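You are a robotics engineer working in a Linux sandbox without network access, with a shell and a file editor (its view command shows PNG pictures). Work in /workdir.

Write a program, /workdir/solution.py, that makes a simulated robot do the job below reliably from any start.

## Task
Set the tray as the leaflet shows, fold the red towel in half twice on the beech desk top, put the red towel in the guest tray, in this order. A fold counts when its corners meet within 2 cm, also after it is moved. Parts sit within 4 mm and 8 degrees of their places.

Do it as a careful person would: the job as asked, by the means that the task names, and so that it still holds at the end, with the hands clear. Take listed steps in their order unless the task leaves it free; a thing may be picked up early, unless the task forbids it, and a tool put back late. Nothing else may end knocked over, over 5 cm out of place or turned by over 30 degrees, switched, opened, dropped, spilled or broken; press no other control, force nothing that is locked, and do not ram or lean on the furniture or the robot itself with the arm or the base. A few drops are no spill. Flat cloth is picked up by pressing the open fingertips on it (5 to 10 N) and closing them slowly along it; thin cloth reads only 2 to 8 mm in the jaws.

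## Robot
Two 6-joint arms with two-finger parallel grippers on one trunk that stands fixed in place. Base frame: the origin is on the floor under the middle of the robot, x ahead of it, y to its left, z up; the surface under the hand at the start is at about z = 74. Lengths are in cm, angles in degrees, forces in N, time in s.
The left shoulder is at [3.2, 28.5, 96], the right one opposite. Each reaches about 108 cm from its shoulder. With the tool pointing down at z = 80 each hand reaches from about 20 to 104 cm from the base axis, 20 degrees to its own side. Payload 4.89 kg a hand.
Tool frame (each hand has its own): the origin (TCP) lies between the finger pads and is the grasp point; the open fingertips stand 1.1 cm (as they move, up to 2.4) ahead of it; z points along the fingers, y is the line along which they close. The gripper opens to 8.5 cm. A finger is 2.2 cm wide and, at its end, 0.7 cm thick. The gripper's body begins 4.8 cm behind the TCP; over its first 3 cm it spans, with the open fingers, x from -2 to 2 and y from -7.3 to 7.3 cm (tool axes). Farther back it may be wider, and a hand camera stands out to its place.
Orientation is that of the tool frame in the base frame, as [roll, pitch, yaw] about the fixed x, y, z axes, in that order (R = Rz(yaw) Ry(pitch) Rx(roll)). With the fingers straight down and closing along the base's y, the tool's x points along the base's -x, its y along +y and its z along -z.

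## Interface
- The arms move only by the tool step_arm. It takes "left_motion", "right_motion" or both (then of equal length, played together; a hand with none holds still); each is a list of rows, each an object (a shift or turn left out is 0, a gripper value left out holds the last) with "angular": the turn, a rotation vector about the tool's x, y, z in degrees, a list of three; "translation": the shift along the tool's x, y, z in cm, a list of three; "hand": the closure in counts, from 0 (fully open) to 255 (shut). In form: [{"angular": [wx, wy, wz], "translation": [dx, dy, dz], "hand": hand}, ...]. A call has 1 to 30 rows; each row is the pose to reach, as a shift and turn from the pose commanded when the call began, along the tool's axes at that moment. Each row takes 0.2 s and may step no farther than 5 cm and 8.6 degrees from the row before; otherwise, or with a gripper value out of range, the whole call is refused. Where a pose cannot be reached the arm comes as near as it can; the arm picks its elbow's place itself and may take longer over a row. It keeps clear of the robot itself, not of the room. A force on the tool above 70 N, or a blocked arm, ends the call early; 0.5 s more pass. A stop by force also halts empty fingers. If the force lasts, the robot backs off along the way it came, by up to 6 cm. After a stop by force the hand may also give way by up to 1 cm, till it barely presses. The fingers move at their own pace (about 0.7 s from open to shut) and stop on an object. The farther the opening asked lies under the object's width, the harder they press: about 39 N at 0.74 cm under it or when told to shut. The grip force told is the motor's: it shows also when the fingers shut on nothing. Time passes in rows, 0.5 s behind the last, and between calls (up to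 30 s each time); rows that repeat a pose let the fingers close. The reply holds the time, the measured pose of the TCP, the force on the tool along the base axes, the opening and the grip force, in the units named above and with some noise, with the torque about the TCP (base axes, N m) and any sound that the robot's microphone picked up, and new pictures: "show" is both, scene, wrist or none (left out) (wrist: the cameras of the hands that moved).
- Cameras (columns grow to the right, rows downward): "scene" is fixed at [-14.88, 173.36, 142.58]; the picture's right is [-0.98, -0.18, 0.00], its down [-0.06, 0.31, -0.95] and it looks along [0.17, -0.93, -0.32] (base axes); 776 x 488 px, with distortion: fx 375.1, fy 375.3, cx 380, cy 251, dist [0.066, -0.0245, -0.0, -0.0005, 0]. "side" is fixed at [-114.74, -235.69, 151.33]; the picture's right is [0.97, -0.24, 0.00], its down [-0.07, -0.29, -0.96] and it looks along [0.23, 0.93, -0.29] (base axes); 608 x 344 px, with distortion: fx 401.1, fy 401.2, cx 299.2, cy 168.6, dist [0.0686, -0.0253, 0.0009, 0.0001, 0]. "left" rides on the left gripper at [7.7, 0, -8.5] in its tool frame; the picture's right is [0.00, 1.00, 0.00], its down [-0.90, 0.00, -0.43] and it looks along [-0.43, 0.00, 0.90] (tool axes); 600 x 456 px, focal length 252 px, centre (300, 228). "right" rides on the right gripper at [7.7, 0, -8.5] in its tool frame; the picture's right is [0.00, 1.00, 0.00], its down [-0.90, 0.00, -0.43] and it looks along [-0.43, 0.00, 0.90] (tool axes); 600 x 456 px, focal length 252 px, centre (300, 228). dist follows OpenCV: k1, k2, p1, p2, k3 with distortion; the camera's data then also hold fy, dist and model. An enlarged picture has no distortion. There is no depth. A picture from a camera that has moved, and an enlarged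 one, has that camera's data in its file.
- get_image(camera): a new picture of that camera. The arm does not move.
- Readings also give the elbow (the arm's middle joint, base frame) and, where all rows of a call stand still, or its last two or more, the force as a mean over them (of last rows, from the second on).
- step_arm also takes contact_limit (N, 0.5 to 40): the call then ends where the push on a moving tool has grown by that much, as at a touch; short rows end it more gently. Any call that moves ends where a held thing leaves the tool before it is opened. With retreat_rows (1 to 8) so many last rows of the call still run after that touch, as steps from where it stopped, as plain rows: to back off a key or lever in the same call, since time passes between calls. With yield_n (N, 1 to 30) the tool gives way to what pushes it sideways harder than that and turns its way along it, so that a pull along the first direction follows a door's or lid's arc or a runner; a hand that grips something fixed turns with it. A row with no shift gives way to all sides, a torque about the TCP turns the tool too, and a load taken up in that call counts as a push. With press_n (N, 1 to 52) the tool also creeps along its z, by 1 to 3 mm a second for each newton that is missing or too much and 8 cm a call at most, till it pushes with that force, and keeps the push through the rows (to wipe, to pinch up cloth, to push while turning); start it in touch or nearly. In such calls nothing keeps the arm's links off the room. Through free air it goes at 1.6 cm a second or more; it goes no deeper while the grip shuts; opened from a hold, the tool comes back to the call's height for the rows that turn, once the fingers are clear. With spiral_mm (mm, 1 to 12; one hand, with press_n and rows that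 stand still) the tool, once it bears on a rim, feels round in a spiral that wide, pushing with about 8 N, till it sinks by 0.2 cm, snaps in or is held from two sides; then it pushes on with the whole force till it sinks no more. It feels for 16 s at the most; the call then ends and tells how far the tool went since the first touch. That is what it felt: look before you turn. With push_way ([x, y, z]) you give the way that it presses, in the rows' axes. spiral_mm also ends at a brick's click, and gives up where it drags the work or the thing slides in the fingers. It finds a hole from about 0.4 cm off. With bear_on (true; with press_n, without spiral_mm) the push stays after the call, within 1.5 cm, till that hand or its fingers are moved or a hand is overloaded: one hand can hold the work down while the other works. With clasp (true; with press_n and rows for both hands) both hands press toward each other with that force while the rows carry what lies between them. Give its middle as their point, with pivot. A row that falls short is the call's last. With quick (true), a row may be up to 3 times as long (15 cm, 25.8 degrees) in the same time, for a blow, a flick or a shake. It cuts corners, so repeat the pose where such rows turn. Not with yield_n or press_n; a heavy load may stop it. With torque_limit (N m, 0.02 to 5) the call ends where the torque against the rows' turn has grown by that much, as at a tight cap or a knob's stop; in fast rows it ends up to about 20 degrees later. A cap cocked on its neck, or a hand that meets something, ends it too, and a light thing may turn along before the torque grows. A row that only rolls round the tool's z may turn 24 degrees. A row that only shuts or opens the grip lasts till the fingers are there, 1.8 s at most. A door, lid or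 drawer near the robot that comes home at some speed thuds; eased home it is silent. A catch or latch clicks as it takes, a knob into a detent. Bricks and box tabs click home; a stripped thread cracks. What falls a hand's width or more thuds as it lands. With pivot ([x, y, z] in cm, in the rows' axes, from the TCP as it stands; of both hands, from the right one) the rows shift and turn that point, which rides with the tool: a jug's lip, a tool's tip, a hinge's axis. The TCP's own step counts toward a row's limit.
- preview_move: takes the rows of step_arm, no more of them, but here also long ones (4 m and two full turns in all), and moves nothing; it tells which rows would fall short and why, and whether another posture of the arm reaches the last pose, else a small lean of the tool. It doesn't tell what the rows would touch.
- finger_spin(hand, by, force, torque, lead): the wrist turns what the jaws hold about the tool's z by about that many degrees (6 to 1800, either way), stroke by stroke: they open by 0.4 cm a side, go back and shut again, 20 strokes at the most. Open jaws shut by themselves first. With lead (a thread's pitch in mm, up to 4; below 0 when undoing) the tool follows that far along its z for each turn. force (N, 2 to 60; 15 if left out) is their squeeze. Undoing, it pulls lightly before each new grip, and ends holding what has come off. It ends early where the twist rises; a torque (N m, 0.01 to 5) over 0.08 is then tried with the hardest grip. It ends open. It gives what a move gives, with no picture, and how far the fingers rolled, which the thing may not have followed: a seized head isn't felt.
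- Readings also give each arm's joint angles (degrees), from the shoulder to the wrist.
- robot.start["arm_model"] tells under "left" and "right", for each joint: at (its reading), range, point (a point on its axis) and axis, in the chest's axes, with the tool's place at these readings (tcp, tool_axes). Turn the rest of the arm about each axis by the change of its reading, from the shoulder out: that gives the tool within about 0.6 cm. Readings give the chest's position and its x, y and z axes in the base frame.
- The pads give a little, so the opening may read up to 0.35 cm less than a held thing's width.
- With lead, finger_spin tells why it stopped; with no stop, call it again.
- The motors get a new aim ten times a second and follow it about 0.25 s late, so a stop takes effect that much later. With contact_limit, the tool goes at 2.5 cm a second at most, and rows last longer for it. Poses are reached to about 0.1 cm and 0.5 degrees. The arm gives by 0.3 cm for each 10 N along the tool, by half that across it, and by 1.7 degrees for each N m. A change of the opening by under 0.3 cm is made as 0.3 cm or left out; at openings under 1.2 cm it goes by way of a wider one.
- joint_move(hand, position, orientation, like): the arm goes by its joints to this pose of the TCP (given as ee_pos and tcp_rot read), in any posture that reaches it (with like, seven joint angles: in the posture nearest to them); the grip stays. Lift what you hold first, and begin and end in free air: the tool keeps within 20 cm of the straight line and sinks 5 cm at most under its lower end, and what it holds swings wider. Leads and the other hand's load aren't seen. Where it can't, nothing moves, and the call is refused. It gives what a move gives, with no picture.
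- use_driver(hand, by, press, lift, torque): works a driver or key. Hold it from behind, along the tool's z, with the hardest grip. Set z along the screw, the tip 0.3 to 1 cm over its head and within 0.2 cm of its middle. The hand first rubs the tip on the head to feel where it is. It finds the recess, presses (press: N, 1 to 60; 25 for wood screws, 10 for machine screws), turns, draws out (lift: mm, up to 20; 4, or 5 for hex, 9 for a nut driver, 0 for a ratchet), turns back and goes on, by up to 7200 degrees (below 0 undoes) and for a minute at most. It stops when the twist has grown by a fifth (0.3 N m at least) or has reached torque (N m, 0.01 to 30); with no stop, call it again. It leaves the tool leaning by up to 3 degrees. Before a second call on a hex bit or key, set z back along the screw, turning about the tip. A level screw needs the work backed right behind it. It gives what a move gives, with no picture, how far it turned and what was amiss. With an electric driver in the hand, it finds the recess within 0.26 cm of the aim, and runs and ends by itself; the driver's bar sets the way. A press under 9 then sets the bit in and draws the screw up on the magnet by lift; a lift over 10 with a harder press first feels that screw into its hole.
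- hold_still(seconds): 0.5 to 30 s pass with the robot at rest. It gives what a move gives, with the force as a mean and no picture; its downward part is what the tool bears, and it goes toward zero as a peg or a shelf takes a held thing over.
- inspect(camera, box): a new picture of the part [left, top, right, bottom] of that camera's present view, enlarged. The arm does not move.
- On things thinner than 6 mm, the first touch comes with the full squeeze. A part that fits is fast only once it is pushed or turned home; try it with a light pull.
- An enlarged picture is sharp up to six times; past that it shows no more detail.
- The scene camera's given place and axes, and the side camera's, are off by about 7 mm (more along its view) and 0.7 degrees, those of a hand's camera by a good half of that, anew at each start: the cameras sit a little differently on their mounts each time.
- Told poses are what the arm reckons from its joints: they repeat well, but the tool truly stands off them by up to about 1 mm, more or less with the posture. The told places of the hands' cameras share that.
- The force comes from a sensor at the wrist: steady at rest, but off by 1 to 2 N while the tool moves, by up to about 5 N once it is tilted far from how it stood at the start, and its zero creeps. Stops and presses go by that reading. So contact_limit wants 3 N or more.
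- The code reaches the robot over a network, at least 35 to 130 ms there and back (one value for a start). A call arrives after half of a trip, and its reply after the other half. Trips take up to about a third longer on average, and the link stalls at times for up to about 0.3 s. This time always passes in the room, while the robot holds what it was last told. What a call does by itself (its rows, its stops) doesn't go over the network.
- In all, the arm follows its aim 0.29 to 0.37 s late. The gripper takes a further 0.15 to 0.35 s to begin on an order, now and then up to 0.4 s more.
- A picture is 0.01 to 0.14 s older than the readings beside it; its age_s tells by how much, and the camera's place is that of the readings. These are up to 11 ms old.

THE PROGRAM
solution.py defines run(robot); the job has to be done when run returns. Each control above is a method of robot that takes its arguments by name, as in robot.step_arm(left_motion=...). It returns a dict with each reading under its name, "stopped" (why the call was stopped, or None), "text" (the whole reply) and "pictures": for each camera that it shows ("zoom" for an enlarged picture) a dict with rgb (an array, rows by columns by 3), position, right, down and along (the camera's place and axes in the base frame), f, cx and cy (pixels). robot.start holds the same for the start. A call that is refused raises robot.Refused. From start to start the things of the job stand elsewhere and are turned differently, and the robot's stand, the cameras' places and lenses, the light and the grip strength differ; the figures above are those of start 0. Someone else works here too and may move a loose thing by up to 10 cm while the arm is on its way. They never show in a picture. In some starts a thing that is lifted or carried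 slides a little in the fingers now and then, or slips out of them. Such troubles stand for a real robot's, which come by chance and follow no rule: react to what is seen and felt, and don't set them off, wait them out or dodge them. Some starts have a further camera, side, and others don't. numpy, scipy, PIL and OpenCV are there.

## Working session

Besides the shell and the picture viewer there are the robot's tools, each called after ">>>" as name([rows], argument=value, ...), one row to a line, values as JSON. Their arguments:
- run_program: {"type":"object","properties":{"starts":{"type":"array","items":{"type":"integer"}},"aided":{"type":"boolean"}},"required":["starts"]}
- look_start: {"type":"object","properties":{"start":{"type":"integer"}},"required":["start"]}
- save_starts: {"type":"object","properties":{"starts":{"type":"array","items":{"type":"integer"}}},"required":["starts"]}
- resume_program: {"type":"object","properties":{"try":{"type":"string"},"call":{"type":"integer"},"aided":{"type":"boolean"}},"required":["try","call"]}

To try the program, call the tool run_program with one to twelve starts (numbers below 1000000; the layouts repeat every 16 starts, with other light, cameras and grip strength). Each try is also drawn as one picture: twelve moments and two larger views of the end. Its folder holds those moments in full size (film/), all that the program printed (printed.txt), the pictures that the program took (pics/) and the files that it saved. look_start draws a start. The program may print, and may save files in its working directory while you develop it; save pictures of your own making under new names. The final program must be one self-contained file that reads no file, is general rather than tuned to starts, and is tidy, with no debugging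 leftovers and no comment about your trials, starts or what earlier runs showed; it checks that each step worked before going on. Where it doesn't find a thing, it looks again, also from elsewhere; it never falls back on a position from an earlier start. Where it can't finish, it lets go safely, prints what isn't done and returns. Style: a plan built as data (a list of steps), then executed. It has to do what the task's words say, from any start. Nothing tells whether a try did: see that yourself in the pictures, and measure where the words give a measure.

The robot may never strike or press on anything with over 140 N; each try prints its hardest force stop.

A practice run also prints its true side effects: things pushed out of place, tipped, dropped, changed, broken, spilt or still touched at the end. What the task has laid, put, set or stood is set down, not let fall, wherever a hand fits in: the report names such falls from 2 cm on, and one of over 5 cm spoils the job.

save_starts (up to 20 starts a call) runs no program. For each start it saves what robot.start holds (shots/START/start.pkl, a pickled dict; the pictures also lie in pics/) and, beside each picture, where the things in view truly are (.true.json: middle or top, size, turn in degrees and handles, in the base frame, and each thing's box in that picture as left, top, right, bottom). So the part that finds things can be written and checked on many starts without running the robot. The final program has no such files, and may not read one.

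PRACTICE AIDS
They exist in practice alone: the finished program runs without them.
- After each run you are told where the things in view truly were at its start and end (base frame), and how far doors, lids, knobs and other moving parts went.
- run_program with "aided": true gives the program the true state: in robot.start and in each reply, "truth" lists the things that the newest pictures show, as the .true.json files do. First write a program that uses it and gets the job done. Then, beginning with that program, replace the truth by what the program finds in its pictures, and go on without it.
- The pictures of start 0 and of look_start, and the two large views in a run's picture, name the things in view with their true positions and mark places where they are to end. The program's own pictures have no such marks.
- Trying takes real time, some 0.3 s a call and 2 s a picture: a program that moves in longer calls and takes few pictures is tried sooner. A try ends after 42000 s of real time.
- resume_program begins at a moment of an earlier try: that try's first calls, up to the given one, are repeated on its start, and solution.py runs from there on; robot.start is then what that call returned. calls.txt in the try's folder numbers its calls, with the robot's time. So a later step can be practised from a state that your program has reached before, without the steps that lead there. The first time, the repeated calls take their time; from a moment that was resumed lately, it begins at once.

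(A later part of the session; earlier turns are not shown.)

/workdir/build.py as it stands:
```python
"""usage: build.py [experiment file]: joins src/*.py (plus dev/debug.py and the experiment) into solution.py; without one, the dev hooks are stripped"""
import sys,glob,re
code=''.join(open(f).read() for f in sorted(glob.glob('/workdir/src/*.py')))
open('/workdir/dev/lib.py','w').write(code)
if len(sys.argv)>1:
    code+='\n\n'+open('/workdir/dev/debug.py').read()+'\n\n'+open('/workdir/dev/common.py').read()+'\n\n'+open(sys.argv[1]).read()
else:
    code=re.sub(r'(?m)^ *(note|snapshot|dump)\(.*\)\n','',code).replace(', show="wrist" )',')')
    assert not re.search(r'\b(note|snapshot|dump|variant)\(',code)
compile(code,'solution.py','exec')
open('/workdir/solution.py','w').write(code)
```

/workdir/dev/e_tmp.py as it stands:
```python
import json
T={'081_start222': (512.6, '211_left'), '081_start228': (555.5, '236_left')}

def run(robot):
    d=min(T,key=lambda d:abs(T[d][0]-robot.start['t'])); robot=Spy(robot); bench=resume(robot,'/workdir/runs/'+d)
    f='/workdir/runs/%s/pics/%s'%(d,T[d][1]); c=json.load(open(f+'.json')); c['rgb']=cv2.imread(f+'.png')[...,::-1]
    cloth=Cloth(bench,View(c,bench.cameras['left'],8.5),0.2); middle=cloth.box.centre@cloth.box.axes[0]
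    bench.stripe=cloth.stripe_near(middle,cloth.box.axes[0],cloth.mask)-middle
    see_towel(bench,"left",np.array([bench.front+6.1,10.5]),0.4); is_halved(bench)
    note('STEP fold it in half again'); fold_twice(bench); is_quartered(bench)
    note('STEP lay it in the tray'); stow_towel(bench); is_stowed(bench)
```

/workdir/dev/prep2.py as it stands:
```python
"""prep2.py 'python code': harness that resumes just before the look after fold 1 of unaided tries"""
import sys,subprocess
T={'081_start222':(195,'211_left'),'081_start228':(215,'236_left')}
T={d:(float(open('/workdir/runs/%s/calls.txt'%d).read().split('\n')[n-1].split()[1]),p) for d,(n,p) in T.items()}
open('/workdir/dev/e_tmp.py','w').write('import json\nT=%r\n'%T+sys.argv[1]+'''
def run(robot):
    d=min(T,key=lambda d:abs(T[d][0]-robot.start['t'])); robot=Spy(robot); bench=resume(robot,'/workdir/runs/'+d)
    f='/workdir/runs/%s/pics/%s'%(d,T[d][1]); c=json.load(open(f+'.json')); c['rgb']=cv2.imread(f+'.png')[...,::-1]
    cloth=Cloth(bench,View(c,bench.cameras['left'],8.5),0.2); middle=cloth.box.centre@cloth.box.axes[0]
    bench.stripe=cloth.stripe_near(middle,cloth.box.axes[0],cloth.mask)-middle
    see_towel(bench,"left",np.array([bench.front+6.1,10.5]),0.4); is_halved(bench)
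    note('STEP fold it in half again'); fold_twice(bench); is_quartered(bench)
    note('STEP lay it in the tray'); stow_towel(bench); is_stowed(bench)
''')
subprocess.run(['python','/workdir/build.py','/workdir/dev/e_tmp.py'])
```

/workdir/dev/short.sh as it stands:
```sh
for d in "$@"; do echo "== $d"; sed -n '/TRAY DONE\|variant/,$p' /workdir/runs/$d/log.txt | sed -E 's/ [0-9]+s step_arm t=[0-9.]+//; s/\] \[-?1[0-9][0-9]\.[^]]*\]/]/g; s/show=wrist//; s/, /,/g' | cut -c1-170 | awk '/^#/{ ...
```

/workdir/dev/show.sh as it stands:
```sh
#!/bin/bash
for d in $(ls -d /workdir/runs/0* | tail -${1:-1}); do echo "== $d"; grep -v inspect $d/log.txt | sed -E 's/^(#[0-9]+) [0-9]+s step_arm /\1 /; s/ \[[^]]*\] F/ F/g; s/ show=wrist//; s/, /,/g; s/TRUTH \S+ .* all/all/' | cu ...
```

```bash
cd /workdir && cat dev/debug.py dev/common.py; cat runs/082_start228/log.txt | cut -c1-220; tail -45 runs/082_start228/calls.txt
```

```text
import time, pickle, os, sys
def truth(r):
    t=r.get('truth') or []
    if isinstance(t,dict): t=t.get('things',t)
    return {(x['name']+('_top' if 'top' in x else '')):x for x in t}
class Spy:
    """Logs every call to log.txt and keeps every reply that has pictures."""
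    def __init__(s,robot):
        s.robot=robot; s.start=robot.start; s.Refused=robot.Refused; s.n=0; s.t0=time.time(); s.f=open('log.txt','a'); s.truth=truth(robot.start)
        Spy.me=s
    def note(s,*a):
        print(*a,file=s.f,flush=True)
    def __getattr__(s,name):
        def call(**k):
            if name=='step_arm' and 'show' not in k and getattr(s,'watch',True):
                f=sys._getframe(1); names=[]
                while f: names.append(f.f_code.co_name); f=f.f_back
                if {'fold_once','fold_twice','stow_towel'}&set(names) and ({'carry','unclamp','clamp'}&set(names) and 'grip_moving' not in names or 'fold_twice' in names and {'move','grip','grip_moving'}&set(names) and not {'clamp'}&set(names)): k['show']='wrist'
            r=getattr(s.robot,name)(**k); s.n+=1
            line='#%d %.0fs %s'%(s.n,time.time()-s.t0,name)
            if 't' in r: line+=' t=%.1f'%r['t']
            for h in HANDS:
                if h+'_motion' in k and h+'_ee_pos' in r:
                    line+=' | %s%d %s %s F%s o%.2f g%.0f'%(h[0],len(k[h+'_motion']),r[h+'_ee_pos'],r[h+'_tcp_rot'],r[h+'_force'],r[h+'_opening'],r[h+'_grasp_force'])
            line+=' '+' '.join('%s=%s'%(a,b) for a,b in k.items() if 'motion' not in a)
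            if r.get('stopped'): line+=' STOP '+r['stopped'][:70]
            extra=[l for l in r['text'].split('\n') if not l.startswith(('t:','left_','right_','chest','left joints','right joints','stopped')) and ' times; ' not in l and l.strip()]
            if extra: line+=' TEXT '+' / '.join(extra)[:300]
            s.note(line)
            if r.get('pictures'):
                pickle.dump(r,open('reply_%03d.pkl'%s.n,'wb'))
                T=truth(r); s.truth.update(T)
                t=T.get('red towel')
                if t and (t['own_corners']!=getattr(s,'was',None)):
                    s.was=t['own_corners']; s.note('      towel',t['own_corners'],t['lies_open'],t['top_z'])
            return r
        return call
def note(*a): Spy.me.note(*a)
def dump(bench):
    pickle.dump(dict(desk=bench.desk,places={s.name:p for s,p in bench.places.items()},cams={h:(c.mount,c.tint) for h,c in bench.cameras.items()},wood=bench.wood,front=bench.front),open('state.pkl','wb'))
def resume(robot,d):
    bench=Bench.__new__(Bench); st=pickle.load(open(d+'/state.pkl','rb'))
    if 'arm_model' not in robot.start:
        s0=pickle.load(open('/workdir/shots/0/start.pkl','rb')); robot.start=dict(s0,**robot.start)
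    bench.__init__(robot); bench.desk=st['desk']; bench.wood=st['wood']
    bench.front=56.8 if st.get('front',57.3)<60 else 61.8
    for h,(m,t) in st['cams'].items(): bench.cameras[h].mount=m; bench.cameras[h].tint=t
    bench.places={s:st['places'][s.name] for s in PARTS+RINGS}; bench.seated=list(PARTS); dump(bench)
    return bench
def corners(): return np.array(Spy.me.truth['red towel']['own_corners'])
def snapshot(bench,hand,cloth):
    if cloth.share<0.02: return
    v=cloth.view; px=v.project(np.column_stack([cloth.points,np.full(len(cloth.points),bench.desk)])); lo,hi=px.min(0)-20,px.max(0)+20
    c=(lo+hi)/2; h=max((hi-lo)[0]/2,(hi-lo)[1]/2*600/456); h=np.array([h,h*456/600]); c=np.clip(c,h,v.size-h)
    try: bench.robot.inspect(camera=hand,box=[int(x) for x in (*(c-h),*(c+h))])
    except Exception as e: note('zoom',e)
    if 'red towel' in Spy.me.truth:
        C=corners(); d=np.linalg.norm(C[:,None]-C[None],axis=-1); note('   TRUTH',str(C.tolist()).replace(' ',''),'sides %.1f %.1f / %.1f %.1f diag %.1f %.1f all %.2f'%(d[0,1],d[2,3],d[0,3],d[1,2],d[0,2],d[1,3],d.max()))
#1 3s step_arm t=559.0 | l14 [62.84, 10.49, 111.99] [-179.9, 0.4, -179.8] F[-0.1, -0.2, 0.0] o8.53 g0 | r14 [61.93, -42.03, 101.89] [179.7, -0.2, 179.7] F[0.4, -0.2, -0.1] o8.48 g0 show=wrist
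      towel [[54.9, -9.1, 73.4], [55.2, -9.0, 73.1], [54.9, 30.5, 73.1], [55.1, 30.1, 73.4]] 0.5 75.3
#2 4s inspect camera=left box=[165, 40, 439, 248]
   TRUTH [[54.9,-9.1,73.4],[55.2,-9.0,73.1],[54.9,30.5,73.1],[55.1,30.1,73.4]] sides 0.4 0.5 / 39.2 39.5 diag 39.6 39.1 all 39.60
   folded? share 0.493 [61.4 10.8] [13.3 39.5] 0.3 [13.3 13.5 39.5 39.5] even 0.63
   half left top 13.45 jut 2.25
   half right top 13.75 jut 2.17
STEP fold it in half again
   corners [array([54.55, 30.5 ]), array([54.63, -8.75])]
#3 8s step_arm t=564.1 | r21 [52.16, 26.29, 74.66] [-107.1, -0.1, -90.1] F[1.0, -0.2, 0.4] o6.19 g0 show=wrist
#4 9s step_arm t=565.3 | r3 [55.75, 26.31, 74.66] [-107.1, 0.0, -90.1] F[0.6, -0.2, 0.6] o6.19 g0 show=wrist
#5 14s step_arm t=567.8 | r9 [55.18, 26.35, 77.66] [-107.1, 0.0, -90.1] F[1.4, -0.1, 0.2] o6.19 g0 show=wrist
      towel [[54.9, -9.1, 73.4], [55.2, -9.0, 73.1], [54.5, 30.4, 74.0], [54.8, 30.1, 74.2]] 0.5 75.3
#6 18s step_arm t=569.5 | r2 [54.92, 26.31, 77.23] [-107.1, 0.0, -90.1] F[1.1, -0.2, 0.7] o5.49 g0 
#7 22s step_arm t=570.7 | r3 [55.57, 26.28, 77.22] [-107.1, -0.1, -90.1] F[0.6, 0.0, 0.4] o5.49 g0 show=wrist
      towel [[54.9, -9.1, 73.4], [55.2, -9.0, 73.1], [54.6, 30.4, 73.9], [54.9, 30.1, 74.1]] 0.5 75.3
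#8 30s step_arm t=573.6 | r11 [54.64, 26.29, 75.12] [-107.0, 0.0, -90.1] F[1.0, -0.3, 0.9] o0.96 g0 
#9 36s step_arm t=575.7 | r7 [54.56, 28.9, 75.12] [-107.0, 0.0, -90.1] F[1.3, -0.5, 0.0] o0.96 g0 show=wrist
      towel [[54.9, -9.1, 73.4], [55.2, -9.0, 73.1], [54.7, 30.5, 74.6], [54.9, 30.3, 74.7]] 0.5 75.3
#10 56s step_arm t=581.5 | r2 [54.57, 28.89, 75.1] [-106.9, 0.0, -90.1] F[1.7, -0.4, 1.9] o0.29 g13 show=wrist
      towel [[54.9, -9.1, 73.4], [55.2, -9.0, 73.1], [54.8, 30.5, 74.9], [54.9, 30.3, 74.9]] 0.5 75.3
   clamped [0.29]
#11 67s step_arm t=584.4 | l11 [66.6, 29.4, 77.16] [-177.0, -0.2, -179.9] F[-0.1, 0.1, 0.1] o4.03 g0 show=wrist
      towel [[54.9, -9.1, 73.4], [55.2, -9.0, 73.1], [54.8, 30.5, 74.9], [54.9, 30.3, 75.0]] 0.5 75.3
   touch left [66.6 29.2] changed 0.01
#12 73s step_arm t=586.0 | l4 [66.56, 29.32, 76.34] [-177.2, -0.1, -179.9] F[-2.0, -0.7, 6.3] o4.08 g1 press_n=7.0
#13 82s step_arm t=588.0 | l7 [66.64, 28.01, 76.54] [-176.7, 0.3, -179.9] F[-0.4, 1.8, 6.2] o1.20 g0 press_n=7.0 show=wrist
      towel [[54.9, -8.8, 73.4], [55.3, -8.7, 73.1], [54.8, 30.5, 74.9], [54.9, 30.3, 74.9]] 0.49 75.6
#14 113s step_arm t=593.9 | l2 [66.63, 27.94, 76.55] [-176.6, 0.3, -179.9] F[-0.5, 0.4, 7.0] o0.39 g6 press_n=7.0 show=wrist
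      towel [[55.0, -8.5, 73.4], [55.3, -8.4, 73.1], [54.8, 30.5, 74.9], [54.9, 30.3, 74.9]] 0.49 75.8
   scooped 0.39
#15 129s step_arm t=597.4 | l14 [66.98, 11.34, 87.83] [179.6, -4.3, 180.0] F[-3.2, 0.3, -0.2] o0.39 g6 | r14 [54.92, 10.89, 88.34] [179.5, 65.1, 179.6] F[4.8, 0.2, -0.1] o0.29 g13 show=wrist
      towel [[55.0, -8.6, 73.4], [55.4, -8.5, 73.1], [55.9, 11.0, 89.7], [55.7, 10.9, 89.2]] 0.31 89.7
#16 146s step_arm t=600.9 | l14 [67.38, -5.12, 77.82] [179.9, -8.2, -179.9] F[-7.0, -2.0, 0.3] o0.44 g7 | r14 [55.53, -6.86, 76.82] [124.6, -0.3, 90.1] F[7.6, 1.9, 1.5] o0.31 g14 show=wrist
      towel [[55.0, -8.8, 73.5], [55.3, -8.7, 73.1], [55.9, -8.6, 76.5], [55.8, -8.0, 76.4]] 0.25 77.1
#17 155s step_arm t=602.6 | l5 [67.61, -6.43, 78.13] [179.9, -8.3, -179.9] F[-0.2, 0.1, -0.2] o2.96 g0 show=wrist
      towel [[54.9, -8.8, 73.5], [55.2, -8.6, 73.2], [55.8, -8.7, 76.4], [55.7, -8.0, 76.3]] 0.25 76.6
#18 163s step_arm t=604.4 | l6 [67.59, -8.03, 84.09] [179.9, -8.3, -179.9] F[0.3, 0.1, -0.9] o2.99 g0 show=wrist
#19 170s step_arm t=606.3 | r6 [56.53, -6.86, 78.11] [124.8, 0.1, 90.0] F[0.7, -0.2, -0.2] o3.48 g0 show=wrist
      towel [[54.9, -8.8, 73.4], [55.2, -8.6, 73.1], [55.7, -8.9, 76.9], [55.7, -8.1, 76.8]] 0.25 77.2
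#20 175s step_arm t=609.2 | r11 [50.62, -6.91, 89.08] [124.8, 0.1, 90.0] F[0.8, -0.1, -0.2] o3.48 g0 show=wrist
      towel [[55.0, -8.8, 73.3], [55.3, -8.6, 73.0], [55.2, -9.1, 75.2], [55.3, -8.8, 75.0]] 0.25 76.5
#21 179s step_arm t=613.1 | l16 [62.02, 41.94, 102.11] [179.8, 0.0, -180.0] F[0.3, -0.3, 0.2] o8.53 g0 | r16 [61.62, -0.75, 111.93] [179.9, 0.0, 179.9] F[0.4, -0.4, -0.3] o8.53 g0 show=wrist
#22 179s inspect camera=right box=[233, 92, 389, 210]
   TRUTH [[55.0,-8.8,73.3],[55.3,-8.6,73.0],[55.2,-9.1,75.2],[55.3,-8.8,75.0]] sides 0.5 0.4 / 1.7 2.3 diag 1.9 2.0 all 2.26
   folded? share 0.239 [61.4  1. ] [13.3 19. ] 0.9 [13.8 13.  18.8 19.3] even 0.62
STEP lay it in the tray
   tray [ 74.25 -40.  ] guess [ 74.  -40.4] score 0.80
#23 183s step_arm t=618.3 | r22 [51.7, -6.45, 74.63] [-106.8, 0.0, -69.0] F[1.6, 0.0, 0.7] o6.24 g0 show=wrist
#24 184s step_arm t=619.6 | r3 [55.25, -5.18, 74.62] [-106.9, 0.0, -69.0] F[1.5, -0.3, 0.5] o6.24 g0 show=wrist
#25 189s step_arm t=621.9 | r8 [55.11, -5.26, 77.55] [-106.9, 0.0, -69.0] F[1.9, -0.2, 0.2] o6.24 g0 show=wrist
      towel [[54.8, -8.9, 74.8], [54.9, -8.7, 74.3], [55.3, -9.1, 75.4], [55.4, -8.9, 75.2]] 0.25 76.5
#26 194s step_arm t=623.5 | r2 [54.89, -5.29, 77.26] [-106.9, 0.0, -69.0] F[1.6, 0.0, 0.4] o5.51 g0 
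#27 198s step_arm t=624.8 | r3 [55.26, -5.21, 77.25] [-106.9, 0.0, -69.0] F[1.1, 0.0, 0.4] o5.51 g0 show=wrist
      towel [[54.8, -8.9, 74.9], [55.0, -8.7, 74.4], [55.3, -9.1, 75.4], [55.4, -9.0, 75.3]] 0.25 76.5
#28 207s step_arm t=627.5 | r10 [54.39, -5.46, 75.21] [-107.0, 0.1, -69.3] F[1.9, 0.0, 0.5] o1.33 g0 
#29 215s step_arm t=629.5 | r7 [54.33, -8.06, 75.25] [-107.0, 0.1, -69.3] F[1.5, 0.3, 0.3] o1.33 g0 show=wrist
      towel [[54.8, -8.9, 74.7], [55.0, -8.7, 74.5], [55.2, -9.1, 75.1], [55.3, -9.1, 74.9]] 0.25 76.5
#30 242s step_arm t=635.4 | r2 [54.34, -8.05, 75.27] [-106.9, 0.1, -69.3] F[2.0, 0.4, 1.4] o0.47 g8 show=wrist
      towel [[54.9, -8.9, 75.0], [55.1, -8.6, 74.8], [55.2, -9.1, 75.1], [55.3, -9.1, 75.0]] 0.25 76.5
   clamped [0.47]
#31 263s step_arm t=639.5 | r17 [66.44, -11.9, 101.15] [-159.6, -28.1, -66.4] F[0.1, -0.1, -0.3] o0.47 g7 show=wrist
      towel [[66.9, -12.7, 101.2], [66.9, -12.8, 101.0], [67.3, -13.0, 101.2], [67.3, -13.1, 101.1]] 0.09 101.2
#32 288s step_arm t=643.4 | r16 [85.23, -44.27, 101.55] [-154.7, -37.2, -132.9] F[-2.3, 0.1, 0.2] o0.47 g7 show=wrist
      towel [[84.6, -45.0, 101.8], [84.6, -44.9, 101.5], [84.5, -45.6, 101.8], [84.4, -45.6, 101.7]] 0.09 101.8
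#33 314s step_arm t=647.6 | r18 [65.75, -34.2, 77.56] [-132.4, -29.4, -145.2] F[-1.3, -0.9, 1.3] o0.47 g8 show=wrist
      towel [[65.0, -34.9, 77.7], [65.1, -34.9, 77.5], [64.8, -35.4, 77.9], [64.8, -35.5, 77.7]] 0.25 77.9
#34 325s step_arm t=649.5 | r6 [66.95, -35.04, 78.55] [-132.6, -29.3, -145.2] F[-2.4, 0.0, 0.9] o3.48 g0 
#35 335s step_arm t=652.4 | r11 [65.83, -29.05, 89.58] [-132.6, -29.3, -145.2] F[-2.1, -0.5, 0.9] o3.48 g0 show=wrist
      towel [[63.8, -34.3, 75.0], [64.0, -34.2, 74.6], [64.2, -34.8, 75.8], [63.9, -35.0, 75.7]] 0.26 76.8
#36 337s step_arm t=655.2 | l11 [62.05, 41.92, 102.1] [179.7, -0.1, -180.0] F[0.2, 0.0, -0.2] o8.53 g0 | r11 [74.27, -39.89, 112.0] [-179.8, -0.1, 179.9] F[0.2, -0.4, -0.4] o8.48 g0 show=wrist
#37 338s inspect camera=right box=[190, 69, 398, 227]
   TRUTH [[63.8,-34.3,75.0],[64.0,-34.2,74.6],[64.2,-34.8,75.8],[63.9,-35.0,75.7]] sides 0.5 0.4 / 1.0 1.4 diag 1.0 1.4 all 1.36
   tray [ 74.25 -40.75] guess [ 74.2 -40. ] score 0.87
   stowed? [10.5  8.5]
   folded? share 0.270 [ 74.2 -40.6] [20.  14.1] 4.3 [20.1 19.7 14.2 15. ] even 0.56
208 535.7 s step_arm
209 538.0 s step_arm
210 541.1 s step_arm
211 545.1 s step_arm
212 547.2 s step_arm
213 550.8 s step_arm
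214 552.6 s step_arm
215 555.5 s step_arm
216 559.0 s step_arm
217 559.2 s inspect
218 564.1 s step_arm
219 565.3 s step_arm
220 567.8 s step_arm
221 569.5 s step_arm
222 570.7 s step_arm
223 573.6 s step_arm
224 575.7 s step_arm
225 581.5 s step_arm
226 584.4 s step_arm
227 586.0 s step_arm
228 588.0 s step_arm
229 593.9 s step_arm
230 597.4 s step_arm
231 600.9 s step_arm
232 602.6 s step_arm
233 604.4 s step_arm
234 606.3 s step_arm
235 609.2 s step_arm
236 613.1 s step_arm
237 613.2 s inspect
238 618.3 s step_arm
239 619.6 s step_arm
240 621.9 s step_arm
241 623.5 s step_arm
242 624.8 s step_arm
243 627.5 s step_arm
244 629.5 s step_arm
245 635.4 s step_arm
246 639.5 s step_arm
247 643.4 s step_arm
248 647.6 s step_arm
249 649.5 s step_arm
250 652.4 s step_arm
251 655.2 s step_arm
252 655.4 s inspect
```

```bash
cd /workdir && for d in runs/081_start*; do python - $d <<'E'
import sys
L=[l.split() for l in open(sys.argv[1]+'/calls.txt') if l.strip()]
t=[float(l[1]) for l in L if l[0].isdigit()]
d=[round(b-a,1) for a,b in zip(t,t[1:])]
print(sys.argv[1][-3:],len(t),' '.join(('[%.1f]'%x if x>5.6 else '%.1f'%x) for x in d[-38:]))
E
done; cat dev/crop.py; cat dev/tops.py; cat dev/ends.py
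```

```text
217 537 2.3 3.6 1.9 2.8 3.5 5.0 1.3 2.5 1.7 1.3 2.8 2.1 [5.9] 2.9 1.5 3.0 [5.9] 3.4 3.5 1.7 1.9 1.9 2.9 3.9 5.2 1.2 2.3 1.1 1.3 2.7 2.1 1.9 4.0 4.1 4.3 1.9 2.9 2.9
218 199 2.3 3.5 1.9 2.9 4.3 [5.8] 1.3 2.5 1.6 1.3 2.9 2.1 1.4 2.9 1.5 2.1 2.1 3.5 3.4 1.7 1.9 1.9 2.8 3.9 5.2 1.3 2.2 1.1 1.3 2.7 2.0 1.5 4.1 4.0 4.3 1.9 2.8 2.8
219 206 3.6 2.0 3.0 3.5 5.1 1.4 2.5 1.9 1.3 3.0 2.2 1.5 3.0 1.8 1.6 2.1 2.3 3.5 3.6 1.8 2.0 1.9 3.0 4.0 5.2 1.4 2.4 1.8 1.4 2.7 2.2 1.6 3.9 4.0 4.4 2.0 2.9 3.1
220 179 2.0 3.6 1.8 2.9 3.5 4.9 1.3 2.5 1.6 1.3 2.9 2.0 [5.9] 2.8 1.5 2.1 2.1 3.4 3.6 1.7 1.8 1.9 2.9 3.8 5.2 1.2 2.3 1.1 1.2 2.7 2.0 1.5 4.1 3.9 4.2 1.9 2.9 2.8
221 201 3.6 1.8 2.9 3.5 5.0 1.2 2.5 1.7 1.3 2.9 2.0 1.5 2.9 1.5 1.5 2.1 [5.9] 3.5 3.4 1.7 1.9 1.9 2.9 3.8 5.2 1.3 2.3 1.7 1.2 2.7 2.1 [5.9] 3.9 3.7 4.2 1.9 2.9 2.9
222 236 2.5 1.7 1.3 2.9 2.1 [5.9] 2.9 1.5 1.5 2.1 2.1 2.1 1.4 1.9 1.6 2.1 [5.9] 3.5 4.2 1.7 1.8 1.9 3.0 3.9 5.0 1.3 2.4 1.1 1.3 2.7 2.1 1.9 4.1 3.9 4.1 1.9 2.9 3.1
223 177 2.1 3.7 2.0 2.9 3.6 5.0 1.3 2.6 1.1 1.4 3.0 2.1 1.6 2.9 1.6 1.6 2.2 [5.9] 3.6 3.6 1.7 2.0 1.9 3.0 4.0 5.2 1.4 2.3 1.2 1.3 2.8 2.1 [6.0] [6.7] 4.4 1.9 3.0 3.0
224 233 2.1 3.6 1.9 2.9 3.5 5.0 1.2 2.5 1.1 1.3 2.9 2.1 1.5 2.9 1.6 2.1 1.6 3.6 3.4 1.8 1.9 1.9 2.9 3.9 5.2 1.3 2.3 1.7 1.3 2.7 2.1 [5.9] 4.2 3.9 4.3 1.9 2.8 2.9
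225 175 1.4 2.9 1.6 2.1 [6.0] 2.1 1.3 2.0 1.6 2.1 [6.0] 2.1 1.3 2.0 1.6 2.9 2.1 3.6 3.5 1.8 1.9 2.0 2.9 3.9 5.3 1.3 2.4 1.1 1.3 2.8 2.1 1.7 4.5 4.1 4.4 1.9 2.9 3.0
226 215 1.5 2.9 1.5 2.1 [6.0] 2.0 1.3 1.9 1.6 2.1 2.1 2.1 1.3 1.9 1.5 2.2 [5.9] 3.5 3.5 1.7 1.9 1.9 2.9 3.9 5.2 1.3 2.3 1.1 1.3 2.7 2.1 1.5 3.9 4.1 4.3 1.9 2.9 2.9
227 158 2.1 3.8 2.0 2.9 3.5 5.0 1.3 2.6 1.1 1.3 3.0 2.1 1.6 2.9 1.5 2.3 [5.9] 3.5 3.5 1.8 1.9 1.9 3.0 3.9 5.2 1.4 2.3 1.8 1.3 2.7 2.2 1.5 4.1 4.0 4.3 1.9 3.0 2.9
228 250 3.6 1.8 2.9 3.4 5.0 1.2 2.5 1.8 1.2 2.9 2.0 1.5 2.9 1.5 1.4 2.1 [5.9] 3.4 3.5 1.7 1.8 1.9 2.9 3.8 5.2 1.2 2.3 1.1 1.2 2.7 2.0 [5.9] 4.1 3.9 4.8 1.9 2.8 2.9
"""crop.py RUN_start:pic ...: rectified crops (x 52..80, y -14..14 or around the tray), with the physical edge drawn"""
import cv2,json,numpy as np,sys
ims=[]
for a in sys.argv[1:]:
    d,n,*r=a.split(':'); f='/workdir/runs/%s/pics/%s'%(d,n); c=json.load(open(f+'.json')); p=np.array(c['position']); im=cv2.imread(f+'.png')
    A=np.array([c['right'],c['down'],c['along']]); yc=float(r[0]) if r else p[1]; s=float(r[1]) if len(r)>1 else 0.065; x0=float(r[2]) if len(r)>2 else 50
    X,Y=np.meshgrid(x0+np.arange(400)*s,yc+(260-np.arange(520))*s,indexing='ij'); X=X[::-1]
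    l=(np.stack([X,Y,X*0+74.4],-1)-p)@A.T; u=c['cx']+c['f']*l[...,0]/l[...,2]; v=c['cy']+c['f']*l[...,1]/l[...,2]
    o=cv2.remap(im,u.astype('f4'),v.astype('f4'),cv2.INTER_CUBIC); o=np.clip(o*(110/max(o.mean(),1)),0,255).astype('u1')
    for x in (56.8,54.8):
        r_=int(399-(x-x0)/s)
        if 0<=r_<400: o[r_,::4]=(0,255,255)
    cv2.putText(o,d[-3:]+' '+n,(3,14),0,0.45,(0,255,255),1); ims.append(o)
while len(ims)%3: ims.append(ims[0]*0)
cv2.imwrite('/workdir/view/a.png',np.vstack([np.hstack(ims[i:i+3]) for i in range(0,len(ims),3)]))
"""tops.py n RUN_start..: the last n pictures from above the towel, rectified"""
import cv2,glob,json,numpy as np,os,sys
n=int(sys.argv[1]); rows=[]
for d in sys.argv[2:]:
    ims=[]
    for f in sorted(glob.glob('/workdir/runs/%s/pics/*.png'%d)):
        if 'scene' in f or 'side' in f or 'zoom' in f: continue
        c=json.load(open(f[:-4]+'.json')); p=np.array(c['position'])
        if not 118<p[2]<122.5 or int(os.path.basename(f)[:3])<70: continue
        im=cv2.imread(f); A=np.array([c['right'],c['down'],c['along']])
        x0=50; y0=p[1]
        X,Y=np.meshgrid(x0+np.arange(260)*0.16,y0+25+np.arange(320)*-0.16,indexing='ij'); X=X[::-1]
        l=(np.stack([X,Y,X*0+74.2],-1)-p)@A.T; u=c['cx']+c['f']*l[...,0]/l[...,2]; v=c['cy']+c['f']*l[...,1]/l[...,2]
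        o=cv2.remap(im,u.astype('f4'),v.astype('f4'),cv2.INTER_CUBIC)
        o=np.clip(o*(110/max(o.mean(),1)),0,255).astype('u1')
        red=(o[...,2].astype(int)>1.9*o[...,1]).mean()
        if red>0.03: cv2.putText(o,d[-3:]+' '+os.path.basename(f)[:-4],(3,14),0,0.45,(0,255,255),1); ims.append(o)
    ims=ims[-n:]
    while len(ims)%5: ims.insert(0,ims[0]*0)
    rows+=[np.hstack(ims[i:i+5]) for i in range(0,len(ims),5)]
cv2.imwrite('/workdir/view/a.png',np.vstack(rows))
import sys,re,itertools,numpy as np
# paste lines "start: corners" on stdin
for l in sys.stdin:
    if not l.strip(): continue
    s,c=l.split(':',1); C=np.array(eval(c))
    d=max(np.linalg.norm(a-b) for a,b in itertools.combinations(C,2)); p=max(np.linalg.norm((a-b)[:2]) for a,b in itertools.combinations(C,2))
    print(s,'3D %.2f planar %.2f'%(d,p))
```

```bash
cd /workdir && python dev/prep2.py '
_grip=Arms.grip
def grip(self,hands,*o,**k):
    if o==(0.0,0.0):
        w=self.opening(hands[0]); _grip(self,hands,0.0)
        note("  A once 0.0"); _grip(self,hands,0.0); note("  A2 again")
        for name,seq in (("B 0.6,0",(0.6,0.0)),("C 0.03",(0.03,)),("D 0.15",(0.15,)),("E 0.7,0.35,0",(0.7,0.35,0.0))):
            _grip(self,hands,w); _grip(self,hands,*seq); note("  "+name)
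        _grip(self,hands,2.0); r=_grip(self,hands,0.0); note("  F from 2.0")
        return r
    return _grip(self,hands,*o,**k)
Arms.grip=grip
' && grep -c . solution.py
```

```text
1558
```

>>> resume_program(try="081_start228", call=215, aided=true)

```text
start 228: the program ran to its end; ended at 709 s after 59 calls; force stops 0; side effects: none; picture: runs/083_start228/film.png
truly, at the start (base frame, cm): clay cup middle [89.7, -16.5, 77.6], turned 9.0 degrees; tea strainer middle [76.1, -21.8, 76.4], turned -131.0 degrees; clay lid middle [64.5, -9.8, 75.5], turned 168.0 degrees; sugar pot middle [78.2, -13.1, 76.8], turned -149.0 degrees; red towel middle [78.2, 17.1, 75.7], its own corners [[71.7, 15.3, 74.1], [76.5, 7.4, 74.1], [88.9, 26.3, 74.1], [73.6, 33.4, 74.1]], 36% lying open; beech desk top top [87.8, -6.0, 74.0], turned -90.0 degrees; guest tray top [74.0, -40.5, 74.5], turned -90.0 degrees; guest tray middle [79.6, -40.5, 75.0], turned -90.0 degrees
truly, at the end (base frame, cm): clay cup middle [92.1, -45.1, 78.1], turned 15.0 degrees; tea strainer middle [92.1, -45.1, 80.1], turned -130.0 degrees; clay lid middle [92.1, -45.1, 83.4], turned 168.0 degrees; sugar pot middle [92.0, -35.7, 77.3], turned -144.0 degrees; red towel middle [73.8, -40.2, 75.1], its own corners [[64.1, -34.3, 74.9], [64.2, -34.5, 74.6], [63.9, -34.2, 75.5], [64.1, -34.4, 75.3]], 25% lying open; beech desk top top [87.8, -6.0, 74.0], turned -90.0 degrees; guest tray top [74.0, -40.6, 74.5], turned -90.0 degrees; guest tray middle [79.6, -40.6, 75.0], turned -90.0 degrees
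```

```bash
cd /workdir && python build.py; sed -E 's/^(#[0-9]+) [0-9]+s step_arm /\1 /; s/ \[[^]]*\] \[[^]]*\] F/ F/g; s/ show=wrist//' runs/083_start228/log.txt | grep -v "towel \[" | cut -c1-150
```

```text
#1 t=559.0 | l14 F[0.0, 0.0, -0.1] o8.53 g0 | r14 F[0.3, -0.2, -0.5] o8.48 g0
#2 4s inspect camera=left box=[163, 40, 437, 249]
   TRUTH [[54.9,-9.1,73.4],[55.2,-9.0,73.1],[54.9,30.5,73.1],[55.1,30.1,73.4]] sides 0.4 0.5 / 39.2 39.5 diag 39.6 39.1 all 39.60
   folded? share 0.493 [61.4 10.8] [13.3 39.5] 0.2 [13.3 13.3 39.5 39.3] even 0.62
   half left top 13.46 jut 2.26
   half right top 13.62 jut 2.17
STEP fold it in half again
   corners [array([54.54, 30.5 ]), array([54.63, -8.75])]
#3 t=564.0 | r21 F[1.2, -0.4, 0.4] o6.19 g0
#4 t=565.3 | r3 F[0.7, -0.1, 0.3] o6.19 g0
#5 t=567.8 | r9 F[1.1, -0.2, 0.3] o6.19 g0
#6 t=569.4 | r2 F[1.2, -0.3, 0.5] o5.49 g0 
#7 t=570.7 | r3 F[0.4, -0.1, 0.2] o5.49 g0
#8 t=573.6 | r11 F[1.3, -0.4, 0.9] o0.99 g0 
#9 t=575.6 | r7 F[1.3, -0.6, 0.4] o0.99 g0
#10 t=581.3 | r1 F[1.2, -0.5, 1.5] o0.31 g9
  A once 0.0
#11 t=582.2 | r1 F[1.1, -0.6, 1.5] o0.31 g9
  A2 again
#12 t=583.5 | r1 F[0.8, -0.4, 0.2] o0.99 g0
#13 t=590.0 | r2 F[1.3, -0.2, 3.0] o0.23 g35
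  B 0.6,0
#14 t=591.3 | r1 F[0.7, 0.2, 0.0] o0.91 g0
#15 t=597.0 | r1 F[1.3, 0.1, 3.0] o0.29 g15
  C 0.03
#16 t=598.3 | r1 F[0.9, 0.0, 0.3] o0.99 g0
#17 t=600.2 | r1 F[1.2, -0.1, 2.0] o0.31 g7
  D 0.15
#18 t=601.5 | r1 F[0.9, -0.1, 0.3] o0.99 g0
#19 t=608.0 | r3 F[1.4, 0.1, 3.2] o0.23 g35
  E 0.7,0.35,0
#20 t=609.5 | r1 F[1.1, -0.4, 0.2] o1.95 g0
#21 t=610.9 | r1 F[1.5, -0.2, 2.8] o0.23 g35
  F from 2.0
   clamped [0.23]
#22 t=613.8 | l11 F[0.1, 0.1, 0.2] o3.95 g0
   touch left [66.6 29.2] changed 0.01
#23 t=615.3 | l4 F[-1.1, -0.3, 5.1] o4.00 g0 press_n=7.0
#24 t=617.4 | l7 F[-1.1, 2.7, 7.5] o1.20 g2 press_n=7.0
#25 t=623.2 | l2 F[-2.4, 0.5, 7.0] o0.44 g8 press_n=7.0
   scooped 0.44
#26 t=626.7 | l14 F[-3.0, -0.1, 0.2] o0.39 g8 | r14 F[4.4, 0.4, -0.1] o0.23 g35
#27 t=630.2 | l14 F[-8.2, -3.2, -0.6] o0.44 g9 | r14 F[9.4, 3.0, 2.0] o0.23 g35
#28 t=631.9 | l5 F[-0.3, 0.1, -0.2] o2.96 g0
#29 t=633.8 | l6 F[-0.2, 0.4, -0.1] o2.96 g0
#30 t=635.6 | r6 F[1.2, -0.3, -0.3] o3.48 g0
#31 t=638.5 | r11 F[1.3, -0.1, 0.1] o3.48 g0
#32 t=642.4 | l16 F[0.5, 0.0, -0.2] o8.53 g0 | r16 F[0.0, -0.5, -0.2] o8.53 g0
#33 322s inspect camera=right box=[229, 90, 387, 210]
   TRUTH [[55.2,-9.0,73.5],[55.4,-8.7,73.2],[54.9,-9.4,75.2],[55.0,-8.4,75.1]] sides 0.5 1.0 / 1.7 2.2 diag 1.8 2.0 all 2.18
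   folded? share 0.231 [61.3  0.5] [13.2 18.6] 2.0 [13.5 13.2 18.5 18.5] even 0.59
STEP lay it in the tray
   tray [ 74.25 -40.  ] guess [ 74.  -40.4] score 0.76
#34 t=647.6 | r22 F[1.9, 0.0, 0.4] o6.24 g0
#35 t=648.9 | r3 F[1.5, 0.0, 0.5] o6.24 g0
#36 t=651.1 | r8 F[2.1, -0.5, 0.5] o6.24 g0
#37 t=652.8 | r2 F[1.9, 0.1, 0.0] o5.51 g0 
#38 t=654.1 | r3 F[1.5, 0.3, 0.2] o5.51 g0
#39 t=656.7 | r10 F[2.1, 0.0, 1.2] o1.20 g0 
#40 t=658.8 | r7 F[1.7, 0.5, 0.3] o1.20 g0
#41 t=664.5 | r1 F[1.8, 0.0, 1.3] o0.47 g10
  A once 0.0
#42 t=665.4 | r1 F[1.9, 0.1, 1.3] o0.47 g10
  A2 again
#43 t=666.6 | r1 F[1.6, 0.0, 0.5] o1.17 g0
#44 t=672.9 | r2 F[1.7, 0.1, 1.0] o0.52 g5
  B 0.6,0
#45 t=673.9 | r1 F[1.4, 0.0, 0.4] o1.20 g0
#46 t=679.6 | r1 F[1.6, 0.0, 0.9] o0.47 g9
  C 0.03
#47 t=680.9 | r1 F[1.5, -0.2, 0.3] o1.20 g0
#48 t=683.0 | r1 F[1.5, 0.4, 1.6] o0.44 g16
  D 0.15
#49 t=684.2 | r1 F[1.5, 0.0, 0.6] o1.17 g0
#50 t=686.1 | r3 F[2.4, 0.5, 2.8] o0.44 g35
  E 0.7,0.35,0
#51 t=687.4 | r1 F[1.6, 0.3, 0.7] o2.03 g0
#52 t=688.9 | r1 F[1.8, 0.6, 2.8] o0.39 g35
  F from 2.0
   clamped [0.39]
#53 t=692.9 | r17 F[-0.1, 0.2, -0.8] o0.39 g34
#54 t=696.8 | r16 F[-2.4, 0.0, 0.4] o0.39 g35
#55 t=701.1 | r18 F[-1.1, -0.5, 1.6] o0.39 g35
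#56 t=703.0 | r6 F[-2.3, 0.0, 0.6] o3.51 g0 
#57 t=705.8 | r11 F[-2.3, -0.4, 0.5] o3.51 g0
#58 t=708.7 | l11 F[0.3, 0.0, 0.4] o8.53 g0 | r11 F[0.0, 0.0, -0.3] o8.53 g0
#59 600s inspect camera=right box=[192, 70, 397, 226]
   TRUTH [[64.1,-34.3,74.9],[64.2,-34.5,74.6],[63.9,-34.2,75.5],[64.1,-34.4,75.3]] sides 0.4 0.3 / 0.4 1.0 diag 0.6 0.7 all 0.99
   tray [ 74.25 -40.75] guess [ 74.2 -40. ] score 0.87
   stowed? [10.5  8. ]
   folded? share 0.262 [ 74.  -40.6] [19.9 13.8] 2.1 [20.3 19.5 14.  13.8] even 0.59
```

```bash
cd /workdir && sed -E 's/^(#[0-9]+) [0-9]+s step_arm /\1 /; s/ show=wrist//; s/, /,/g' runs/083_start228/log.txt | sed -n 8,75p | cut -c1-170
```

```text
STEP fold it in half again
   corners [array([54.54,30.5 ]),array([54.63,-8.75])]
#3 t=564.0 | r21 [52.2,26.34,74.65] [-107.4,0.0,-90.2] F[1.2,-0.4,0.4] o6.19 g0
#4 t=565.3 | r3 [55.74,26.29,74.67] [-106.9,-0.1,-90.2] F[0.7,-0.1,0.3] o6.19 g0
#5 t=567.8 | r9 [55.14,26.3,77.68] [-106.9,-0.1,-90.2] F[1.1,-0.2,0.3] o6.19 g0
      towel [[54.9,-9.1,73.4],[55.2,-9.0,73.1],[54.5,30.4,74.0],[54.8,30.1,74.2]] 0.5 75.3
#6 t=569.4 | r2 [54.92,26.3,77.25] [-106.9,-0.1,-90.2] F[1.2,-0.3,0.5] o5.49 g0 
#7 t=570.7 | r3 [55.63,26.34,77.23] [-106.9,-0.1,-90.2] F[0.4,-0.1,0.2] o5.49 g0
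      towel [[54.9,-9.1,73.4],[55.2,-9.0,73.1],[54.7,30.4,73.8],[55.0,30.1,74.0]] 0.5 75.3
#8 t=573.6 | r11 [54.59,26.31,75.07] [-107.2,0.2,-90.1] F[1.3,-0.4,0.9] o0.99 g0 
#9 t=575.6 | r7 [54.6,28.89,75.09] [-107.2,0.2,-90.1] F[1.3,-0.6,0.4] o0.99 g0
      towel [[54.9,-9.1,73.4],[55.2,-9.0,73.1],[54.7,30.5,74.5],[54.9,30.3,74.6]] 0.5 75.3
#10 t=581.3 | r1 [54.59,28.89,75.11] [-107.1,0.2,-90.0] F[1.2,-0.5,1.5] o0.31 g9
      towel [[54.9,-9.1,73.4],[55.2,-9.0,73.1],[54.7,30.5,74.9],[54.8,30.3,75.0]] 0.5 75.3
  A once 0.0
#11 t=582.2 | r1 [54.59,28.89,75.11] [-107.1,0.2,-90.0] F[1.1,-0.6,1.5] o0.31 g9
  A2 again
#12 t=583.5 | r1 [54.58,28.89,75.07] [-107.1,0.2,-90.0] F[0.8,-0.4,0.2] o0.99 g0
      towel [[54.9,-9.1,73.4],[55.2,-9.0,73.1],[54.6,30.5,74.5],[54.8,30.3,74.6]] 0.5 75.3
#13 t=590.0 | r2 [54.6,28.89,75.22] [-106.9,0.3,-90.0] F[1.3,-0.2,3.0] o0.23 g35
      towel [[54.9,-9.1,73.4],[55.2,-9.0,73.1],[54.7,30.5,75.0],[54.8,30.3,75.1]] 0.5 75.3
  B 0.6,0
#14 t=591.3 | r1 [54.58,28.89,75.07] [-106.9,0.3,-90.0] F[0.7,0.2,0.0] o0.91 g0
      towel [[54.9,-9.1,73.4],[55.2,-9.0,73.1],[54.6,30.5,74.6],[54.8,30.3,74.7]] 0.5 75.3
#15 t=597.0 | r1 [54.59,28.89,75.12] [-106.8,0.3,-90.0] F[1.3,0.1,3.0] o0.29 g15
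      towel [[54.9,-9.1,73.4],[55.2,-9.0,73.1],[54.7,30.5,74.9],[54.8,30.3,75.0]] 0.5 75.3
  C 0.03
#16 t=598.3 | r1 [54.6,28.89,75.07] [-106.8,0.3,-90.0] F[0.9,0.0,0.3] o0.99 g0
      towel [[54.9,-9.1,73.4],[55.2,-9.0,73.1],[54.6,30.5,74.5],[54.7,30.3,74.7]] 0.5 75.3
#17 t=600.2 | r1 [54.61,28.89,75.1] [-107.1,0.2,-90.0] F[1.2,-0.1,2.0] o0.31 g7
      towel [[54.9,-9.1,73.4],[55.2,-9.0,73.1],[54.7,30.5,74.9],[54.8,30.3,75.0]] 0.5 75.3
  D 0.15
#18 t=601.5 | r1 [54.6,28.89,75.07] [-107.1,0.1,-90.0] F[0.9,-0.1,0.3] o0.99 g0
      towel [[54.9,-9.1,73.4],[55.2,-9.0,73.1],[54.6,30.5,74.5],[54.7,30.3,74.7]] 0.5 75.3
#19 t=608.0 | r3 [54.63,28.87,75.19] [-106.9,0.2,-90.0] F[1.4,0.1,3.2] o0.23 g35
      towel [[54.9,-9.1,73.4],[55.2,-9.0,73.1],[54.7,30.5,75.0],[54.7,30.2,75.1]] 0.5 75.3
  E 0.7,0.35,0
#20 t=609.5 | r1 [54.6,28.88,75.07] [-106.9,0.2,-90.0] F[1.1,-0.4,0.2] o1.95 g0
      towel [[54.9,-9.1,73.4],[55.2,-9.0,73.1],[54.5,30.5,74.1],[54.6,30.2,74.2]] 0.5 75.3
#21 t=610.9 | r1 [54.63,28.87,75.2] [-106.7,0.3,-90.1] F[1.5,-0.2,2.8] o0.23 g35
      towel [[54.9,-9.1,73.4],[55.2,-9.0,73.1],[54.7,30.5,75.0],[54.7,30.2,75.1]] 0.5 75.3
  F from 2.0
   clamped [0.23]
#22 t=613.8 | l11 [66.66,29.37,77.11] [-177.0,-0.2,179.9] F[0.1,0.1,0.2] o3.95 g0
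      towel [[54.9,-9.1,73.4],[55.2,-9.0,73.1],[54.7,30.5,75.0],[54.6,30.2,75.1]] 0.5 75.3
   touch left [66.6 29.2] changed 0.01
#23 t=615.3 | l4 [66.62,29.28,76.35] [-177.1,-0.1,179.9] F[-1.1,-0.3,5.1] o4.00 g0 press_n=7.0
#24 t=617.4 | l7 [66.62,28.02,76.54] [-176.9,0.2,180.0] F[-1.1,2.7,7.5] o1.20 g2 press_n=7.0
      towel [[55.0,-8.8,73.4],[55.3,-8.6,73.1],[54.7,30.5,75.0],[54.7,30.2,75.1]] 0.49 75.5
#25 t=623.2 | l2 [66.6,27.93,76.55] [-176.8,0.2,-180.0] F[-2.4,0.5,7.0] o0.44 g8 press_n=7.0
      towel [[55.0,-8.4,73.4],[55.3,-8.3,73.1],[54.7,30.5,75.0],[54.7,30.2,75.1]] 0.48 75.8
   scooped 0.44
#26 t=626.7 | l14 [67.04,11.35,87.94] [179.5,-4.3,-179.9] F[-3.0,-0.1,0.2] o0.39 g8 | r14 [54.97,10.94,88.32] [-179.3,65.1,-179.3] F[4.4,0.4,-0.1] o0.23 g35
      towel [[55.1,-8.7,73.5],[55.4,-8.6,73.2],[55.8,11.0,89.8],[55.5,10.9,89.2]] 0.3 89.8
#27 t=630.2 | l14 [67.34,-5.18,77.95] [180.0,-8.3,-179.7] F[-8.2,-3.2,-0.6] o0.44 g9 | r14 [55.67,-6.82,76.89] [124.4,0.0,90.4] F[9.4,3.0,2.0] o0.23 g35
      towel [[55.1,-9.0,73.7],[55.4,-8.7,73.3],[55.8,-8.7,76.8],[55.6,-7.8,76.7]] 0.24 77.1
#28 t=631.9 | l5 [67.62,-6.5,78.34] [179.9,-7.9,-180.0] F[-0.3,0.1,-0.2] o2.96 g0
      towel [[55.1,-9.0,73.6],[55.4,-8.7,73.3],[55.6,-8.7,76.6],[55.4,-7.8,76.6]] 0.24 76.8
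#29 t=633.8 | l6 [67.67,-7.99,84.3] [179.9,-7.9,-180.0] F[-0.2,0.4,-0.1] o2.96 g0
#30 t=635.6 | r6 [56.65,-6.85,78.16] [125.2,0.1,90.4] F[1.2,-0.3,-0.3] o3.48 g0
      towel [[55.1,-9.0,73.6],[55.4,-8.7,73.2],[55.4,-9.2,76.9],[55.6,-7.8,77.0]] 0.24 77.3
#31 t=638.5 | r11 [50.65,-6.87,89.17] [125.1,0.0,90.1] F[1.3,-0.1,0.1] o3.48 g0
      towel [[55.2,-9.0,73.5],[55.4,-8.7,73.2],[54.9,-9.4,75.2],[55.0,-8.4,75.1]] 0.25 76.5
#32 t=642.4 | l16 [62.06,42.04,102.0] [-179.9,0.0,-180.0] F[0.5,0.0,-0.2] o8.53 g0 | r16 [61.73,-0.75,111.92] [179.9,-0.1,-179.9] F[0.0,-0.5,-0.2] o8.53 g0
#33 322s inspect camera=right box=[229,90,387,210]
   TRUTH [[55.2,-9.0,73.5],[55.4,-8.7,73.2],[54.9,-9.4,75.2],[55.0,-8.4,75.1]] sides 0.5 1.0 / 1.7 2.2 diag 1.8 2.0 all 2.18
   folded? share 0.231 [61.3  0.5] [13.2 18.6] 2.0 [13.5 13.2 18.5 18.5] even 0.59
STEP lay it in the tray
```

```bash
cd /workdir && grep -h -B3 -E "clamped|scooped" runs/06[35]_*/log.txt | grep -E "^#|clamped|scooped" | sed -E 's/ \[[^]]*\] \[[^]]*\] F\[[^]]*\]//g; s/^#[0-9]+ [0-9]+s step_arm //; s/ show=wrist//' | awk '/clamped|scooped/{print prev " -> " $1} {prev=$0}' | sed -E 's/t=[0-9.]+ //' | awk '{k=$NF; n=0; for(i=1;i<=NF;i++) if($i ~ /^g[0-9]+$/){n++; g=substr($i,2)+0; o=substr($(i-1),2); printf "%s hands=%d o=%s g=%d\n",k,gsub(/\|/,"|"),o,g}}' | awk '{split($4,a,"="); key=$1" "$2" "(a[2]<20?"weak":"full"); c[key]++; s[key]=s[key]" "substr($3,3)} END{for(k in c) print k,c[k],substr(s[k],1,200)}' | sort
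```

```text
clamped hands=1 full 45  0.24 0.24 0.41 0.28 0.38 0.24 0.24 0.40 0.23 0.39 0.23 0.46 0.26 0.26 0.26 0.38 0.23 0.44 0.23 0.30 0.44 0.23 0.39 0.24 0.40 0.25 0.40 0.24 0.41 0.29 0.39 0.24 0.40 0.22 0.44 0.29 0.24 0.45 0.28 0.44
clamped hands=1 weak 5  0.44 0.52 0.52 0.55 0.72
clamped hands=2 full 113  0.20 0.15 0.15 0.15 0.15 0.15 0.15 0.21 0.21 0.15 0.20 0.15 0.20 0.15 0.20 0.15 0.20 0.20 0.20 0.20 0.19 0.19 0.15 0.19 0.16 0.19 0.16 0.16 0.19 0.19 0.16 0.19 0.21 0.21 0.17 0.21 0.16 0.16 0.16 0.20
clamped hands=2 weak 9  0.20 0.32 0.21 0.20 0.29 0.20 0.41 0.20 0.19
scooped hands=1 full 11  0.44 0.76 0.59 0.47 1.15 0.89 0.47 0.58 1.23 0.75 0.97
scooped hands=1 weak 24  0.45 0.60 0.61 0.26 0.26 0.35 0.35 0.26 0.32 0.48 0.64 0.32 0.28 0.40 0.65 0.57 0.36 0.33 0.41 0.36 0.64 0.35 0.32 0.32
```

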